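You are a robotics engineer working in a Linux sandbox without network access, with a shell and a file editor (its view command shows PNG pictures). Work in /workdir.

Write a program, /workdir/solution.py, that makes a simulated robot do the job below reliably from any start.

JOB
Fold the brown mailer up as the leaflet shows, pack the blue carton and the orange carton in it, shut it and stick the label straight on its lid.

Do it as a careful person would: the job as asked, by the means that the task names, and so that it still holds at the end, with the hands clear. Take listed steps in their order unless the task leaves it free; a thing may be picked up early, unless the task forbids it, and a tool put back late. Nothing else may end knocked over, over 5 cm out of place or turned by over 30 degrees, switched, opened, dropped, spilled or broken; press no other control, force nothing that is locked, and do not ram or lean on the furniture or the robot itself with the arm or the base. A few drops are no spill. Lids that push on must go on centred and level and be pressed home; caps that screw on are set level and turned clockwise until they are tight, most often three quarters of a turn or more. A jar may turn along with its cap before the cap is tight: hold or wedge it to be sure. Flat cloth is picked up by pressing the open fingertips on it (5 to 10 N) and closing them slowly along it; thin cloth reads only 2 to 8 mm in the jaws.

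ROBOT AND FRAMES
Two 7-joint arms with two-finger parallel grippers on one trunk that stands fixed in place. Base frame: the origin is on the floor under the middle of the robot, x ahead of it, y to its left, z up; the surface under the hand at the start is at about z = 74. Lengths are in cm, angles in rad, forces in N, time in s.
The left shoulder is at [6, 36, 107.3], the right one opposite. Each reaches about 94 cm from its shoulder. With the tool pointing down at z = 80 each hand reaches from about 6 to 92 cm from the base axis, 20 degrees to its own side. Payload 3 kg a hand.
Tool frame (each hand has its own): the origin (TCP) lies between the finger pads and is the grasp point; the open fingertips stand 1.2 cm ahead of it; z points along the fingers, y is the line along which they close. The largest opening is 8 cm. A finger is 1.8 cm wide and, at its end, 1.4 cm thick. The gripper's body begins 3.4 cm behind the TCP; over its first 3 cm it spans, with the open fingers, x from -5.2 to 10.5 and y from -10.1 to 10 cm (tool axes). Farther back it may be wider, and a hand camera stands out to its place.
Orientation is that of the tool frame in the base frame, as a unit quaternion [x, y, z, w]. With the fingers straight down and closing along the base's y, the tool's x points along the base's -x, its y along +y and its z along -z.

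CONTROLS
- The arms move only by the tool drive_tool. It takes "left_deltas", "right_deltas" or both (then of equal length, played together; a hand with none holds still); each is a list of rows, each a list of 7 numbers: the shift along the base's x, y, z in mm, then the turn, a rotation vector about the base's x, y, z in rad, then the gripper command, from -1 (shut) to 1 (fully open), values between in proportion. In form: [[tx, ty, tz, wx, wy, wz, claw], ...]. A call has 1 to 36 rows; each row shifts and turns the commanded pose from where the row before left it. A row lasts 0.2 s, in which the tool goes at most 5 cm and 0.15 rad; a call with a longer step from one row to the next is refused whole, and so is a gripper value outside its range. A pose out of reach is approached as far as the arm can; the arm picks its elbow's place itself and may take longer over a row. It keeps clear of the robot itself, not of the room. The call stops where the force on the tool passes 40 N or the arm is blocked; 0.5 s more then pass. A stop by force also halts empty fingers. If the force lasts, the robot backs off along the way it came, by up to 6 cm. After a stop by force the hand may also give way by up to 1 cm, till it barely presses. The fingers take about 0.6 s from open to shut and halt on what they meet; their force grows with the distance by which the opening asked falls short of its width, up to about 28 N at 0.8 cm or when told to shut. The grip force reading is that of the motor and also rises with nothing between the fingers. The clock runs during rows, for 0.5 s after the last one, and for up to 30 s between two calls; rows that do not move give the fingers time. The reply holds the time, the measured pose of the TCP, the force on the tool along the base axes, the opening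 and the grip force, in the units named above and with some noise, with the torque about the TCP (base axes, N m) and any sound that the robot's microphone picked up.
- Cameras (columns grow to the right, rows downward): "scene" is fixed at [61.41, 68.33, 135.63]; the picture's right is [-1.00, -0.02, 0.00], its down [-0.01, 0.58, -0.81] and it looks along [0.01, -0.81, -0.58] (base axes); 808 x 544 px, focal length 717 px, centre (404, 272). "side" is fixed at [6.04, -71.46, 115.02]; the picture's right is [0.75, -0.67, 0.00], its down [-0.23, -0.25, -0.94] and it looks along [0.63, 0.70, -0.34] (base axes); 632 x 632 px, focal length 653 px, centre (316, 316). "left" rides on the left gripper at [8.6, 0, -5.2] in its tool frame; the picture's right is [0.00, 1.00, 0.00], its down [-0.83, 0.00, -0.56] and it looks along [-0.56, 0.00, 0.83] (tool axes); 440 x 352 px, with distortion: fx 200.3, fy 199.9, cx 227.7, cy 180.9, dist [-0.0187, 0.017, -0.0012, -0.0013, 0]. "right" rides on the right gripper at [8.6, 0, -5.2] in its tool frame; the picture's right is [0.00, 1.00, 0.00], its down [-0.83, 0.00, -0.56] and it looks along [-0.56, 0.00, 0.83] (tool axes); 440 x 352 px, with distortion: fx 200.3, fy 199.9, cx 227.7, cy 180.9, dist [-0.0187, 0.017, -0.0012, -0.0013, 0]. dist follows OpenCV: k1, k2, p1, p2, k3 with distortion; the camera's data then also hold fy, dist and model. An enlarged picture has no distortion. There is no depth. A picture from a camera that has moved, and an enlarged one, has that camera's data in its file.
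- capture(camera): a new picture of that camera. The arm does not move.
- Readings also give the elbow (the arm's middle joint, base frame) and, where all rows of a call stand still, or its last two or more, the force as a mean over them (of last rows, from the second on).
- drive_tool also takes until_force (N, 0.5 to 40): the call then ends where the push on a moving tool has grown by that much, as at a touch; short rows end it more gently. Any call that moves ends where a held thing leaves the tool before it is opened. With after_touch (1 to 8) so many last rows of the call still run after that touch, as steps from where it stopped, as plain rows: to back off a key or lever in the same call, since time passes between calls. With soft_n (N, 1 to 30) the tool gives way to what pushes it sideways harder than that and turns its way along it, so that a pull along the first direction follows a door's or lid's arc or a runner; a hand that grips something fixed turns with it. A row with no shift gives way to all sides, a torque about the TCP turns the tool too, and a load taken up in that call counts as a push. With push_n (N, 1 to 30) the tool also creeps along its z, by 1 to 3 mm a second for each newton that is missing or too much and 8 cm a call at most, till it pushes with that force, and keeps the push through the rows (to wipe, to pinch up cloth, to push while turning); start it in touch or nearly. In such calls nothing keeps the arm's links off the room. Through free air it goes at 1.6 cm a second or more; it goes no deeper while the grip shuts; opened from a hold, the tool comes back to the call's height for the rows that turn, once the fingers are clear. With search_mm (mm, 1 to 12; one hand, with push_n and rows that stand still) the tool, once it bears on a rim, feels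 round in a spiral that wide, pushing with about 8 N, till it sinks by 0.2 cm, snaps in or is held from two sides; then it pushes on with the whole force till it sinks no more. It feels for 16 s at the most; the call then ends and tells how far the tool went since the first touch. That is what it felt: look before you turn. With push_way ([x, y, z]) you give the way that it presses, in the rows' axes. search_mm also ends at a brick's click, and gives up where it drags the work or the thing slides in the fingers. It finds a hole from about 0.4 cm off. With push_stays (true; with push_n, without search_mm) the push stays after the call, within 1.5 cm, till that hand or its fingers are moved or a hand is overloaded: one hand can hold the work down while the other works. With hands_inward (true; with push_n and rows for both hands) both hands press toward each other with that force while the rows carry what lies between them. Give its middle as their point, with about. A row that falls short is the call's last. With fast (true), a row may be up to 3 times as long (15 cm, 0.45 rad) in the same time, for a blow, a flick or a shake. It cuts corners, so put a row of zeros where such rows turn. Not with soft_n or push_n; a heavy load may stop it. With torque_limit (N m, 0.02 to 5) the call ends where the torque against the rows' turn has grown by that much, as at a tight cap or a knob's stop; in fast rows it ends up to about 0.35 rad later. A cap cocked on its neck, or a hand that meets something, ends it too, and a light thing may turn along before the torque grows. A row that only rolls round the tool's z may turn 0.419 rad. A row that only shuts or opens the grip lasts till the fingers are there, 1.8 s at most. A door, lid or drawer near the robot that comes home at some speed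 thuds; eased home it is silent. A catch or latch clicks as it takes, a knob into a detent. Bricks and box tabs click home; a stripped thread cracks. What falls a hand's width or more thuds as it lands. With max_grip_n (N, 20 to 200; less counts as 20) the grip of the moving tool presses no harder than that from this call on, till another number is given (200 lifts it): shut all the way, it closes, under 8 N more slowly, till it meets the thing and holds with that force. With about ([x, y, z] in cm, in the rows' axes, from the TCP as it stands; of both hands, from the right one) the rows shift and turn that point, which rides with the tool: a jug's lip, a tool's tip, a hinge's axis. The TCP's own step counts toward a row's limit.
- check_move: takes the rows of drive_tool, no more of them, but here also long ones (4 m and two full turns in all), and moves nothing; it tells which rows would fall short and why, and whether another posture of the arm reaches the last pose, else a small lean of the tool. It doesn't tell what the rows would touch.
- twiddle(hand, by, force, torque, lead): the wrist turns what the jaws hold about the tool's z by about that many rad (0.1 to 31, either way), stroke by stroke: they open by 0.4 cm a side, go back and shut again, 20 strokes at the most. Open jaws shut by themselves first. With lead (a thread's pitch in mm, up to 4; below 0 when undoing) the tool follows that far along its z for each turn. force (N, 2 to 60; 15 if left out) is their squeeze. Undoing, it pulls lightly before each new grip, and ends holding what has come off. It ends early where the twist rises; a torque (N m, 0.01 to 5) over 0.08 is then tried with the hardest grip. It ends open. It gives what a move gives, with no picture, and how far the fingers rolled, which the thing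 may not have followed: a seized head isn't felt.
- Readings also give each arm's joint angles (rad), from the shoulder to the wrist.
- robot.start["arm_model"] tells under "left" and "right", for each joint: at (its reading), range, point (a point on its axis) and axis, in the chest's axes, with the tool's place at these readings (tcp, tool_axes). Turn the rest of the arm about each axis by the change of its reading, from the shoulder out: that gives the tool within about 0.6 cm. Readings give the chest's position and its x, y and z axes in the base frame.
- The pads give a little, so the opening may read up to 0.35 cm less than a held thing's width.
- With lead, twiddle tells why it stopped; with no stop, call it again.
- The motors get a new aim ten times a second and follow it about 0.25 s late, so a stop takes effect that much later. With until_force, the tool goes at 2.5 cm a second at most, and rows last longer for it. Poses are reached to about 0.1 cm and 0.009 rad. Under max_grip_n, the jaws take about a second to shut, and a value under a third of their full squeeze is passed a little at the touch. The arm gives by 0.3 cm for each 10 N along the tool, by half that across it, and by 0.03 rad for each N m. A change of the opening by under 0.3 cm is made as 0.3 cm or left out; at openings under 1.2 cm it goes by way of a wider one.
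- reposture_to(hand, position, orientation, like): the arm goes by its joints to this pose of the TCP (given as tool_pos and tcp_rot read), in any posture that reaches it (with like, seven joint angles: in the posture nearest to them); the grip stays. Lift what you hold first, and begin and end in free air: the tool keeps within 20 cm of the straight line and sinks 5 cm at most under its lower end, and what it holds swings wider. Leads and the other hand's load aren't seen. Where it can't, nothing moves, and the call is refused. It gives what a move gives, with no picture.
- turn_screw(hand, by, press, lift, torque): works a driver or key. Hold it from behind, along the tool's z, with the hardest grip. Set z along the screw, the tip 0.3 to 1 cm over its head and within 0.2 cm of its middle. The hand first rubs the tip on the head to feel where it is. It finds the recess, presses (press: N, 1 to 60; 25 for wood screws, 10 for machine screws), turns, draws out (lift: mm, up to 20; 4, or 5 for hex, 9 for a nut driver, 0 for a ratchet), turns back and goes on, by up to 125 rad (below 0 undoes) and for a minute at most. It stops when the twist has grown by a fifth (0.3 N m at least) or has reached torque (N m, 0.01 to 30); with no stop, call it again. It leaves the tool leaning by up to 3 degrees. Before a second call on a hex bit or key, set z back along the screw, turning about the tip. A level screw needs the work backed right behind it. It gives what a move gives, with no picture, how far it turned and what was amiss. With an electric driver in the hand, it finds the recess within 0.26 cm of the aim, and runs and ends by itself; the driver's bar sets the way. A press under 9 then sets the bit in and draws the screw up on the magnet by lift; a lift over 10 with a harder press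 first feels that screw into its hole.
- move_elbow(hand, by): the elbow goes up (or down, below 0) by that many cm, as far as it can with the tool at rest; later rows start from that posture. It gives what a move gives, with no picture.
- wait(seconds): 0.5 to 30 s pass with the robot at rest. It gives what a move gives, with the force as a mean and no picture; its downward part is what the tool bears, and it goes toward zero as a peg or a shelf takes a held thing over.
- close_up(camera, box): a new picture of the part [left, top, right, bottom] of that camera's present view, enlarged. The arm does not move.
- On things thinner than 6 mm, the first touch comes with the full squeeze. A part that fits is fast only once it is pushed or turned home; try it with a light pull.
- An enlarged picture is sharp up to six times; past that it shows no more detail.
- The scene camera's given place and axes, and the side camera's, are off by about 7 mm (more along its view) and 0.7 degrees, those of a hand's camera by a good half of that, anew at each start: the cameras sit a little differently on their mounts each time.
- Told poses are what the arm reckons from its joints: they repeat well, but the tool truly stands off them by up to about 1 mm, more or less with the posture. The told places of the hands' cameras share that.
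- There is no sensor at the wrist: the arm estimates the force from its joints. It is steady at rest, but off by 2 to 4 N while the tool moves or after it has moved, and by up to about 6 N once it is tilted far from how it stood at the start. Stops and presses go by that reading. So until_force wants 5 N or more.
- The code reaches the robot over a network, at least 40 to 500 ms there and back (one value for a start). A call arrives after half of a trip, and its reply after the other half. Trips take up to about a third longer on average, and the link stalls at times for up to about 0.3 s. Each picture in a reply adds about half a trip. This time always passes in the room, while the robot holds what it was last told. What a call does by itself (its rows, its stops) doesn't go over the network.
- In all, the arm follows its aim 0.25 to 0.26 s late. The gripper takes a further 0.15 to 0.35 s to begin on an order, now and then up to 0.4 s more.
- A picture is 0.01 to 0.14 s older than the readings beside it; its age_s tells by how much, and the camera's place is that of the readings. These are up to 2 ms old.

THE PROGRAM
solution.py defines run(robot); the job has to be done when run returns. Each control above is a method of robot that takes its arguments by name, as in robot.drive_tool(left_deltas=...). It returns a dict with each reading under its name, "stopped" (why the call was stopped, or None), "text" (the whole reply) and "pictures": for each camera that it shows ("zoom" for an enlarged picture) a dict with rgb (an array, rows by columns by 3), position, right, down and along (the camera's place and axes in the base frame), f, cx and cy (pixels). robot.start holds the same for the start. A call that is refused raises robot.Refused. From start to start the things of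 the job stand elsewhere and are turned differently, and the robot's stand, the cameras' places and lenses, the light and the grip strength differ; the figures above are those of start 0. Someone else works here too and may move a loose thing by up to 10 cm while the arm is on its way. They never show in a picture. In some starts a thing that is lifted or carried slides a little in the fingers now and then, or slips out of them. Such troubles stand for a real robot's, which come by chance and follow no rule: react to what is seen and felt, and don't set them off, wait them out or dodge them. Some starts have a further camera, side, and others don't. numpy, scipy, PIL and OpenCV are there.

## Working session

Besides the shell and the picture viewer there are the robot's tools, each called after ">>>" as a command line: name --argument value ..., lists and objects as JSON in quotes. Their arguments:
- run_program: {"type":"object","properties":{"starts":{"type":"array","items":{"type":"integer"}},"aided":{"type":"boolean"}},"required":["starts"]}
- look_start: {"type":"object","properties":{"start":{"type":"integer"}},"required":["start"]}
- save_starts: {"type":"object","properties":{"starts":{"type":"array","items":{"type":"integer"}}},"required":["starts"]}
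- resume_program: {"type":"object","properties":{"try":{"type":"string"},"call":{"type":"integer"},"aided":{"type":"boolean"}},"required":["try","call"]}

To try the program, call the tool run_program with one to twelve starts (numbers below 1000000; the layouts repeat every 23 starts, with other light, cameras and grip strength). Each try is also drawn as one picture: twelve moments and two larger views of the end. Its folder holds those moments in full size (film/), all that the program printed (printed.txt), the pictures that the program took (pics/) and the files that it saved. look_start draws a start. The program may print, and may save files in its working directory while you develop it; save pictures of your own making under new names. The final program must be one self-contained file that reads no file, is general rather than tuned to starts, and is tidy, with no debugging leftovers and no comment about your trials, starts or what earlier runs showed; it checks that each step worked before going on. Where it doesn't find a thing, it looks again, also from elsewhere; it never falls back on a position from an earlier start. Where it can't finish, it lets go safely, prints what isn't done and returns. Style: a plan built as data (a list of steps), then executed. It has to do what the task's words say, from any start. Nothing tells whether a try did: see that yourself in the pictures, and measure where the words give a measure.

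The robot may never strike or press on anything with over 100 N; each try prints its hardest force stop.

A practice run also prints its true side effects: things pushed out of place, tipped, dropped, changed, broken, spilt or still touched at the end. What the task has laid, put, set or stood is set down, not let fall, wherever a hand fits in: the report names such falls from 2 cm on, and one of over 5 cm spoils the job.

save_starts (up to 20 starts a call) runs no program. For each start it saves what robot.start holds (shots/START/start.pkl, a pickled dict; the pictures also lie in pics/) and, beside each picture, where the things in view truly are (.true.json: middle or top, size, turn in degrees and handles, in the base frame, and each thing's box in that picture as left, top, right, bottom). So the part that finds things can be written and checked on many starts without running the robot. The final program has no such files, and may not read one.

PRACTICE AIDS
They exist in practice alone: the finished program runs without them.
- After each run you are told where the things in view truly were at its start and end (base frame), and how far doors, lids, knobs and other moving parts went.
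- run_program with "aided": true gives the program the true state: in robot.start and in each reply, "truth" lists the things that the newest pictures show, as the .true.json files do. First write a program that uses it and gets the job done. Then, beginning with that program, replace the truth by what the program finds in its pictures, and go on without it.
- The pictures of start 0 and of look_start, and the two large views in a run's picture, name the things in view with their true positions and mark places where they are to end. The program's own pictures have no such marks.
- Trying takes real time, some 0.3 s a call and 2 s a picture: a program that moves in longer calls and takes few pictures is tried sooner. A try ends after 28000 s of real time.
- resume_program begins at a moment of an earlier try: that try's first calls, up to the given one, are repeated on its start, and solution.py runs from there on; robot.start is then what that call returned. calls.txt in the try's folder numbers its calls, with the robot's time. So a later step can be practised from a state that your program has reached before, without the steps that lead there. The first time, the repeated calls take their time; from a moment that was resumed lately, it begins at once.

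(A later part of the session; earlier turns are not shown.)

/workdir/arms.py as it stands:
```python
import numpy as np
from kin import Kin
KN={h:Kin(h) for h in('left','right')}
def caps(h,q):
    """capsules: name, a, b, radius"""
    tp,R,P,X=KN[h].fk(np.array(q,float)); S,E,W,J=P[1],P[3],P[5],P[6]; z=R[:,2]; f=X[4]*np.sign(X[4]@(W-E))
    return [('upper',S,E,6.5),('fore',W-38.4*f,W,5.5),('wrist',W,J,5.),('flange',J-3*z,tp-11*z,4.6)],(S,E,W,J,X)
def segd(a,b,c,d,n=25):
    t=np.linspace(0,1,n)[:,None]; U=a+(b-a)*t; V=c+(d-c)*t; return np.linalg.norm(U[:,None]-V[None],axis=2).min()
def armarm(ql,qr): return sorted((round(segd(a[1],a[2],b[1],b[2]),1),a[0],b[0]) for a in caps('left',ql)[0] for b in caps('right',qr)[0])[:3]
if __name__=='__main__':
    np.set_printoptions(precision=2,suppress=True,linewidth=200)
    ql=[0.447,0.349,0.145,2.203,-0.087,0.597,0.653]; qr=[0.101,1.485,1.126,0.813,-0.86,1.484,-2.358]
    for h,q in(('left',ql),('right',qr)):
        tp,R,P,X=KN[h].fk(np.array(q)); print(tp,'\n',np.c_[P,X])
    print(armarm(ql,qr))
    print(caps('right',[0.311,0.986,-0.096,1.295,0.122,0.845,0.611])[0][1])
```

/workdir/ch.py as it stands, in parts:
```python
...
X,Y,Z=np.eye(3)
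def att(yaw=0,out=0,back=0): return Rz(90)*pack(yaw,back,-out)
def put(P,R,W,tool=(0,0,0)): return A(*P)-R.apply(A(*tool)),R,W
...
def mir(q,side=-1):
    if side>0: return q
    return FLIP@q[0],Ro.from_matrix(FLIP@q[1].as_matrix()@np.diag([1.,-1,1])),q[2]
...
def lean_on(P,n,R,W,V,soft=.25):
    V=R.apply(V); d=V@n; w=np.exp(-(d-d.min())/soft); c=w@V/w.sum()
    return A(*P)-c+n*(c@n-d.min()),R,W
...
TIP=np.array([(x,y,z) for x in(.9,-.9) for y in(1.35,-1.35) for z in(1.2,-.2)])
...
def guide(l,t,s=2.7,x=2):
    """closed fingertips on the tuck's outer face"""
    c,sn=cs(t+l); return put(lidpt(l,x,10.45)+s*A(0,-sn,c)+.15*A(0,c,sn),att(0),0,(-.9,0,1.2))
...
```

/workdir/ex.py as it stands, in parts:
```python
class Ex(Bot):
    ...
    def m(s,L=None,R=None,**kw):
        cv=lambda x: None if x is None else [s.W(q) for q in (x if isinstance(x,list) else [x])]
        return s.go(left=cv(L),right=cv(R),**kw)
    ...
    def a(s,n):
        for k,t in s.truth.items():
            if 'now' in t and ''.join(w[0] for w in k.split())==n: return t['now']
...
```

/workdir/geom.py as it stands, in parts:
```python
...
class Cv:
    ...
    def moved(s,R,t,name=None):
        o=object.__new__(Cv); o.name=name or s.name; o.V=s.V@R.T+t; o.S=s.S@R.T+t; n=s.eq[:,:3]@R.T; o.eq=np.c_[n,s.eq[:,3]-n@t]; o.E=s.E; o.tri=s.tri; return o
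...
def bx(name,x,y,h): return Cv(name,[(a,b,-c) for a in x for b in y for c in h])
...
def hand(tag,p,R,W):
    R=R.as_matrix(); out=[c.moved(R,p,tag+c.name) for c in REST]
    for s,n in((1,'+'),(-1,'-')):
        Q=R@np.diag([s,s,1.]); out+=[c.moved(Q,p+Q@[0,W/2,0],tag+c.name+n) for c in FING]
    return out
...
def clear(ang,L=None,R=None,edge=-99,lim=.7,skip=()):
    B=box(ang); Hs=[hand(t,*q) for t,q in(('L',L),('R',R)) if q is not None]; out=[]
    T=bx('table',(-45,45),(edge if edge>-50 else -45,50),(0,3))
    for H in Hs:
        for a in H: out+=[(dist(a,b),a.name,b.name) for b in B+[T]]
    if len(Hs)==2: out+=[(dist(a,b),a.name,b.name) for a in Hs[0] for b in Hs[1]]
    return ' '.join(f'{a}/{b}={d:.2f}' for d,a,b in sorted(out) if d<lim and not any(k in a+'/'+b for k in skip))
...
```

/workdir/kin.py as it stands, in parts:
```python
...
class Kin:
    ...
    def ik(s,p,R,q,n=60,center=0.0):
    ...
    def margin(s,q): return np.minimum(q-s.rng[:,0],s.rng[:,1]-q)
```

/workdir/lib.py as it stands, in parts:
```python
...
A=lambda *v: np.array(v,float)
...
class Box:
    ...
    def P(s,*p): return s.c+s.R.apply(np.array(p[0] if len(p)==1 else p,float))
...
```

View /workdir/v/a.png

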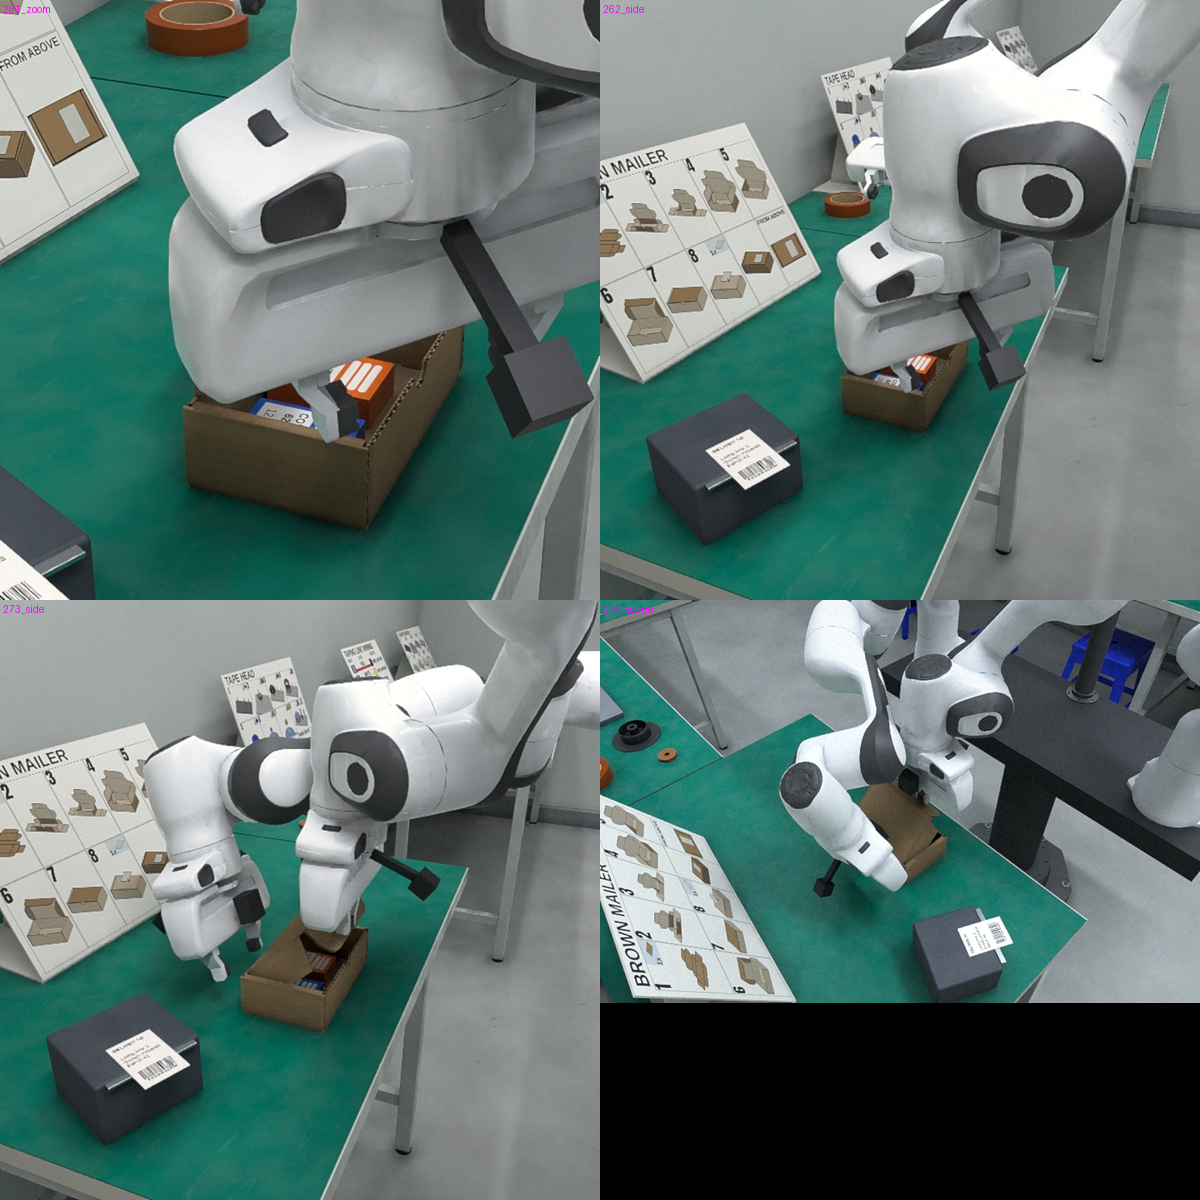

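```bash
cd /workdir; python3 - <<'E'
s=open('geom.py').read()
s=s.replace("    for s,n in((1,'+'),(-1,'-')):\n        Q=","    k=1 if tag=='L' else -1; out.append(bx('pilot',(-3.5,3.5),(3*k,9.6*k),(10.3,14.5)).moved(R,p,tag+'pilot'))\n    for s,n in((1,'+'),(-1,'-')):\n        Q=")
open('geom.py','w').write(s)
s=open('arms.py').read()
s=s.replace("('wrist',W,J,5.)","('bulge',W+7.5*k*X[5],W-15*f+6.5*k*X[5],5.5),('wrist',W,J,5.)").replace("z=R[:,2]; f=","z=R[:,2]; k=1 if h=='right' else -1; f=").replace("J-3*z,tp-11*z","J-12*z,tp-11*z")
s=s.replace("round(segd(a[1],a[2],b[1],b[2]),1)","round(float(segd(a[1],a[2],b[1],b[2])-a[3]-b[3]),1)")
s=s.replace("if __name__","""def solve(h,p,R,q0=None):
    k=1 if h=='right' else -1; az=np.arctan2(p[1]+36*k,p[0]-6)
    if q0 is None:
        up=-R.apply([0,0,1]); from scipy.spatial.transform import Rotation as Ro
        ax=np.cross(up,[0,0,1]); n=np.linalg.norm(ax); x=-(Ro.from_rotvec(ax/max(n,1e-9)*np.arctan2(n,up[2]))*R).apply([1,0,0]); yaw=(np.arctan2(x[1],x[0])-k*1.3+np.pi)%(2*np.pi)+k*1.3-np.pi
        q0=[k*az,.2,0,1.95,0,1.,k*(az-yaw)]
    return KN[h].ik(p,R,q0)
def report(B,L=None,R=None,prev=None):
    Q={}; out=''
    for h,q in(('left',L),('right',R)):
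        if q is None: continue
        Q[h],e=solve(h,B.P(q[0]),B.R*q[1],prev and prev.get(h)); m=KN[h].margin(Q[h]); low=min((min(c[1][2],c[2][2])-c[3]-74,c[0]) for c in caps(h,Q[h])[0])
        out+=f"{h[0]}{Q[h].round(1)} e={e:.1f} m={m.min():.2f}@{m.argmin()+1} low={low[0]:.0f} "
    if len(Q)==2: out+=str(armarm(Q['left'],Q['right'])[0])
    return out,Q
if __name__""")
open('arms.py','w').write(s)
E
python3 arms.py | tail -2 | cut -c1-200
cat > t7.py <<'E'
exec(open('lib.py').read()); exec(open('ch.py').read()); from geom import clear,draw,save; from arms import *
B=dict(fw=90,bw=90,rfe=90,rbe=90,lfe=90,lbe=90,row=90,rwt=90,riw=90,low=90,lwt=90,liw=90,rlw=90,llw=90)
for out,back in((28,12),(35,15),(35,5)):
  R=att(180,out,back); S=put((3,5.55,3.2),R,0); S=lean_on(A(3,5.55,3.2),Y,R,0,TIP,.3); print(out,back,S[0],clear(dict(B,l=48,tf=80),mir(guide(48,80,x=-3)),S,lim=1.,skip=('Ltip','Rtip','Rshin')))
  for c in((50,0),(57,3),(57,-10),(62,0)): print('   ',c,report(Box(c,-90),mir(guide(60,105,x=-3)),S)[0])
E
python3 t7.py
```

```text
[(-0.4, 'flange', 'bulge'), (1.4, 'wrist', 'bulge'), (6.3, 'flange', 'fore')]
('fore', array([ 40.7 , -25.43, 124.14]), array([ 69.41, -19.92,  99.25]), 5.5)
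28 12 [3.07 6.74 3.85] Rblk/l=-0.13 Rbody/row=-0.01 Rbody/bw=0.07 Rbody/rwt=0.16 Rbody/rbe=0.28 Rbody/l=0.32 Rbody/rlw=0.43 Rroot+/bw=0.48 Rbody/riw=0.51 Rroot+/l=0.57 Rblk/rlw=0.58 Rroot-/l=0.88 Rroot+/rlw=0.89 Rroot-/bw=0.98
    (50, 0) l[ 0.8  0.4  0.   2.2 -0.   0.5  0.8] e=0.0 m=0.81@4 low=14 r[ 0.3  0.7  0.2  2.   0.7  0.6 -3.3] e=0.0 m=0.35@7 low=7 (-1.8, 'flange', 'bulge')
    (57, 3) l[ 0.7  0.5  0.   2.1 -0.   0.6  0.7] e=0.0 m=0.93@4 low=14 r[ 0.3  0.8  0.2  1.6  0.6  0.7 -3.2] e=0.0 m=0.48@7 low=7 (-2.4, 'flange', 'bulge')
    (57, -10) l[ 0.8  0.7  0.   1.7 -0.   0.7  0.8] e=0.0 m=1.05@2 low=14 r[ 0.1  0.7  0.2  1.8  0.6  0.8 -3.4] e=0.0 m=0.28@7 low=7 (-2.7, 'flange', 'bulge')
    (62, 0) l[ 0.7  0.6  0.   1.9 -0.   0.7  0.7] e=0.0 m=1.13@2 low=14 r[ 0.3  0.9  0.2  1.5  0.5  0.9 -3.2] e=0.0 m=0.49@7 low=7 (-2.9, 'flange', 'bulge')
35 15 [3.05 6.82 3.91] Rblk/l=-0.09 Rbody/row=-0.02 Rbody/bw=-0.00 Rbody/rbe=0.18 Rblk/rlw=0.29 Rbody/l=0.30 Rbody/rwt=0.31 Rbody/riw=0.36 Rbody/rlw=0.39 Rroot+/bw=0.61 Rroot+/l=0.70 Rbody/table=0.72 Rroot-/l=0.97
    (50, 0) l[ 0.8  0.4  0.   2.2 -0.   0.5  0.8] e=0.0 m=0.81@4 low=14 r[ 0.2  0.7  0.2  1.9  0.8  0.7 -3.4] e=0.0 m=0.22@7 low=7 (1.3, 'flange', 'bulge')
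    (57, 3) l[ 0.7  0.5  0.   2.1 -0.   0.6  0.7] e=0.0 m=0.93@4 low=14 r[ 0.2  0.9  0.2  1.6  0.7  0.8 -3.3] e=0.0 m=0.37@7 low=7 (0.5, 'flange', 'bulge')
    (57, -10) l[ 0.8  0.7  0.   1.7 -0.   0.7  0.8] e=0.0 m=1.05@2 low=14 r[ 0.1  0.8  0.2  1.8  0.7  0.9 -3.5] e=0.0 m=0.19@7 low=7 (0.0, 'flange', 'bulge')
    (62, 0) l[ 0.7  0.6  0.   1.9 -0.   0.7  0.7] e=0.0 m=1.13@2 low=14 r[ 0.2  1.   0.2  1.4  0.6  0.9 -3.3] e=0.0 m=0.39@7 low=7 (-0.1, 'flange', 'bulge')
35 5 [3.21 6.58 3.73] Rbody/row=-0.78 Rbody/bw=-0.74 Rbody/rbe=-0.55 Rbody/rwt=-0.43 Rbody/l=-0.43 Rblk/l=-0.40 Rblk/rlw=-0.37 Rbody/riw=-0.30 Rbody/rlw=-0.27 Rroot+/bw=0.09 Rroot+/l=0.23 Rroot+/rlw=0.51 Rroot-/l=0.59 Rroot+/riw=0.67 Rroot-/bw=0.73 Rbody/table=0.78 Rroot+/rwt=0.85
    (50, 0) l[ 0.8  0.4  0.   2.2 -0.   0.5  0.8] e=0.0 m=0.81@4 low=14 r[ 0.2  0.7  0.4  2.   0.9  0.5 -3.6] e=0.0 m=0.08@7 low=7 (-0.8, 'flange', 'bulge')
    (57, 3) l[ 0.7  0.5  0.   2.1 -0.   0.6  0.7] e=0.0 m=0.93@4 low=14 r[ 0.2  0.8  0.3  1.7  0.7  0.6 -3.4] e=0.0 m=0.27@7 low=7 (-1.8, 'flange', 'bulge')
    (57, -10) l[ 0.8  0.7  0.   1.7 -0.   0.7  0.8] e=0.0 m=1.05@2 low=14 r[ 0.   0.7  0.3  1.9  0.8  0.6 -3.6] e=0.0 m=0.05@7 low=7 (-1.8, 'flange', 'bulge')
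    (62, 0) l[ 0.7  0.6  0.   1.9 -0.   0.7  0.7] e=0.0 m=1.13@2 low=14 r[ 0.2  0.9  0.3  1.6  0.7  0.7 -3.4] e=0.0 m=0.29@7 low=7 (-2.2, 'flange', 'bulge')
```

```bash
cd /workdir; ls; cat lib.py
```

```text
__pycache__
arms.py
ch.py
e1.py
e10.py
e11.py
e12.py
e13.py
e14.py
e15.py
e16.py
e17.py
e18.py
e19.py
e2.py
e20.py
e21.py
e22.py
e23.py
e24.py
e3.py
e4.py
e5.py
e6.py
e7.py
e8.py
e9.py
ex.py
geom.py
kin.py
lay.py
lib.py
mk.sh
mon.py
ortho.py
pics
runs
s1.py
s2.py
shots
show.py
solution.py
start0
t1.py
t2.py
t3.py
t4.py
t5.py
t6.py
t7.py
v
import numpy as np, time, pickle, math
from scipy.spatial.transform import Rotation as Ro, Slerp
np.set_printoptions(precision=2, suppress=True, linewidth=200)
A=lambda *v: np.array(v,float)
def unit(v): v=np.asarray(v,float); return v/np.linalg.norm(v)
def frame(z,y):
    z=unit(z); y=np.asarray(y,float); y=unit(y-z*(y@z)); return Ro.from_matrix(np.column_stack([np.cross(y,z),y,z]))
def framex(z,x):
    z=unit(z); x=np.asarray(x,float); x=unit(x-z*(x@z)); return Ro.from_matrix(np.column_stack([x,np.cross(z,x),z]))
DOWN=Ro.from_quat([0,1,0,0])
rad=np.radians
def Rz(d): return Ro.from_rotvec([0,0,rad(d)])
def Rx(d): return Ro.from_rotvec([rad(d),0,0])
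def Ry(d): return Ro.from_rotvec([0,rad(d),0])
def pack(yaw,lx=0,ly=0):
    """hand turned by yaw, its wrist leaning toward base (lx,ly) by that many degrees"""
    return Ro.from_rotvec(rad(A(-ly,lx,0)))*Rz(yaw)*DOWN
def unpack(h,R,c=None):
    up=-R.apply([0,0,1]); t=math.degrees(math.atan2(math.hypot(up[0],up[1]),up[2])); l=up[:2]/max(1e-12,math.hypot(up[0],up[1]))*t
    x=-(Ro.from_rotvec(rad(A(l[1],-l[0],0)))*R).apply([1,0,0]); c=(-65 if h=='left' else 65) if c is None else c
    return A((math.degrees(math.atan2(x[1],x[0]))-c+180)%360+c-180,*l)
class Bot:
    strict=True
    def __init__(s,robot):
        s.r=robot; s.last=robot.start; s.truth={}; s.note(robot.start)
        s.cmd={h:s.pose(h) for h in('left','right')}
        s.g={h:s.last[h+'_grip_width'] for h in('left','right')}
        s.yaw={h:(math.degrees(s.last[h+'_joint angles'][6])-30)*(1 if h=='left' else -1) for h in s.g}
        s.n=0; s.cams=dict(robot.start['pictures'])
    def note(s,r):
        if 'left_tool_pos' in r: s.last=r
        for l in r.get('text','').split('\n'):
            if any(w in l for w in('sound','click','thud','heard','crack')): print('   SOUND',l,[k for k in r if not k.startswith(('left','right','chest'))])
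        for t in r.get('truth',[]) or []: s.truth[t['name'].replace('brown mailer ','')]=dict(t,t=s.last['t'])
        return r
    def pose(s,h): return np.array(s.last[h+'_tool_pos']),Ro.from_quat(s.last[h+'_tcp_rot'])
    def F(s,h): return np.array(s.last.get(h+'_mean force',s.last[h+'_ft_force']))
    def sync(s,h): s.cmd[h]=s.pose(h)
    def go(s,left=None,right=None,v=20,w=.7,hold=0,quiet=False,**kw):
        ways={h:(x if isinstance(x,list) else [x]) for h,x in(('left',left),('right',right)) if x is not None}
        m=max(len(x) for x in ways.values())
        for h in ways:
            p,R=s.cmd[h]; g=s.g[h]; L=[(p,R,g)]
            for e in ways[h]:
                e=tuple(e)+(None,)*(3-len(e))
                p=p if e[0] is None else np.array(e[0],float); R=R if e[1] is None else e[1]; g=g if e[2] is None else e[2]
                L.append((p,R,g))
            ways[h]=L+[L[-1]]*(m+1-len(L))
        path={h:[ways[h][0]] for h in ways}
        for i in range(m):
            seg={h:(ways[h][i],ways[h][i+1],unpack(h,ways[h][i][1],s.yaw[h]),unpack(h,ways[h][i+1][1],s.yaw[h] if (ways[h][i+1][1]*ways[h][i][1].inv()).magnitude()<.8 else None)) for h in ways}
            for h in seg: s.yaw[h]=seg[h][3][0]
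            n=max(max(1,math.ceil(max(np.linalg.norm(b[0]-a[0])/(v*.2),rad(max(np.linalg.norm(tb-ta),np.degrees((b[1]*a[1].inv()).magnitude())))/(w*.2))-1e-6)) for a,b,ta,tb in seg.values())
            for h,(a,b,ta,tb) in seg.items():
                for k in range(1,n+1): path[h].append((a[0]+(b[0]-a[0])*k/n,pack(*(ta+(tb-ta)*k/n)),b[2]))
        for h in path: path[h]+=[path[h][-1]]*hold
        N=len(path[h])-1
        i=-36
        while i+36<N:
            i+=36; rows={}
            for h in path:
                P=path[h][i:i+37]
                rows[h+'_deltas']=[[*map(float,(b[0]-a[0])*10),*map(float,(b[1]*a[1].inv()).as_rotvec()),float(np.clip(b[2]/4-1,-1,1))] for a,b in zip(P,P[1:])]
                s.cmd[h]=P[-1][:2]; s.g[h]=P[-1][2]
            r=s.note(s.r.drive_tool(**rows,**kw)); s.n+=1
            short=[l for l in r['text'].split('\n') if 'out of reach' in l]
            if r['stopped'] and 'left the tool' in r['stopped']:
                k=int(r['stopped'].split('row ')[1].split()[0]); i+=max(0,k-2); print('   (left the tool)')
                for h in ways: s.sync(h); path[h][i]=s.cmd[h]+(path[h][i][2],)
                i-=36; continue
            if r['stopped'] or short:
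                if short or not quiet: print('  STOP',r['t'],r['stopped'],short)
                for h in ways: s.sync(h)
                if short or (not quiet and s.strict):
                    s.rep('abort'); print(s.last['left_joint angles'],s.last['right_joint angles']); s.cap('side'); s.cap('scene'); raise SystemExit
                break
        return r
    def one(s,h,way,**kw): return s.go(**{h:way},**kw)
    def wait(s,t=.5): s.n+=1; return s.note(s.r.wait(seconds=t))
    def cap(s,c): s.n+=1; return s.note(s.r.capture(camera=c))['pictures'][c]
    def zoom(s,c,box): s.n+=1; return s.note(s.r.close_up(camera=c,box=[int(x) for x in box]))['pictures']['zoom']
    def zoom_at(s,c,P,half):
        if c not in s.cams: s.cams[c]=s.cap(c)
        cam=s.cams[c]
        d=np.array(P)-cam['position']; z=d@cam['along']
        u=cam['cx']+cam['f']*(d@cam['right'])/z; v=cam['cy']+cam['f']*(d@cam['down'])/z; k=cam['f']*half/z
        H,W=cam['rgb'].shape[:2]; ky=k*H/W
        return s.zoom(c,[max(0,u-k),max(0,v-ky),min(W,u+k),min(H,v+ky)])
    def st(s,tag='',hands=('left','right')):
        print(f"#{s.n} t={s.last['t']} {tag}",*[f"{h[0].upper()} p{s.pose(h)[0]} e{s.pose(h)[0]-s.cmd[h][0]} F{s.F(h)} w{s.last[h+'_grip_width']}" for h in hands])
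    def tr(s,tag=''):
        m=s.truth.get('brown mailer',{})
        ab=lambda n:''.join(w[0] for w in n.split())
        print('    T',tag,m.get('centre'),m.get('yaw'),m.get('tilt'),' '.join(f"{ab(n)}={t['now']:.0f}{'' if t['t']==s.last['t'] else '?'}" for n,t in sorted(s.truth.items()) if 'now' in t))
class Box:
    def __init__(s,c,yaw): s.c=A(c[0],c[1],74.0); s.yaw=yaw; s.R=Rz(yaw)
    def P(s,*p): return s.c+s.R.apply(np.array(p[0] if len(p)==1 else p,float))
    def V(s,*p): return s.R.apply(np.array(p[0] if len(p)==1 else p,float))
def truebox(b):
    m=b.truth['brown mailer']; return Box(m['centre'],m['yaw'])
def at(P,R,tool): return np.array(P)-R.apply(np.array(tool,float))
def chk(b,**ways):
    kw={}
    for h,way in ways.items():
        p,R=b.cmd[h]; rows=[]
        for e in way:
            q,Q=e[:2]; rows.append([*map(float,(np.array(q)-p)*10),*map(float,(Q*R.inv()).as_rotvec()),1]); p,R=np.array(q),Q
        kw[h+'_deltas']=rows
    b.n+=1
    return b.r.check_move(**kw)['text']
def pincer(a,d,r,phimax=27):
    """fold plane (u inward, z up); returns TCP(u,z), lean, opening"""
    s,c=math.sin(rad(a)),math.cos(rad(a))
    n=A(-s,-c)
    K=A(-r*c,.15+r*s)+.15*n
    T=A(d,.3)
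    for i in range(6):
        rel=K-T; D=np.linalg.norm(rel)
        phi=min(rad(phimax),math.atan2(rel[1],-rel[0])-math.asin(min(1,1.8/D)))
        eh=A(math.sin(phi),math.cos(phi)); ew=A(-math.cos(phi),math.sin(phi))
        T=A(d,.3+1.35*max(0,math.sin(phi)))
    W=max((.15-(T+h*eh-A(0,.15))@n)/(ew@n) for h in(0,1.8)) if ew@n>.3 else (K-T)@ew
    return T+ew*W/2+eh*1.2,np.degrees(phi),W
```

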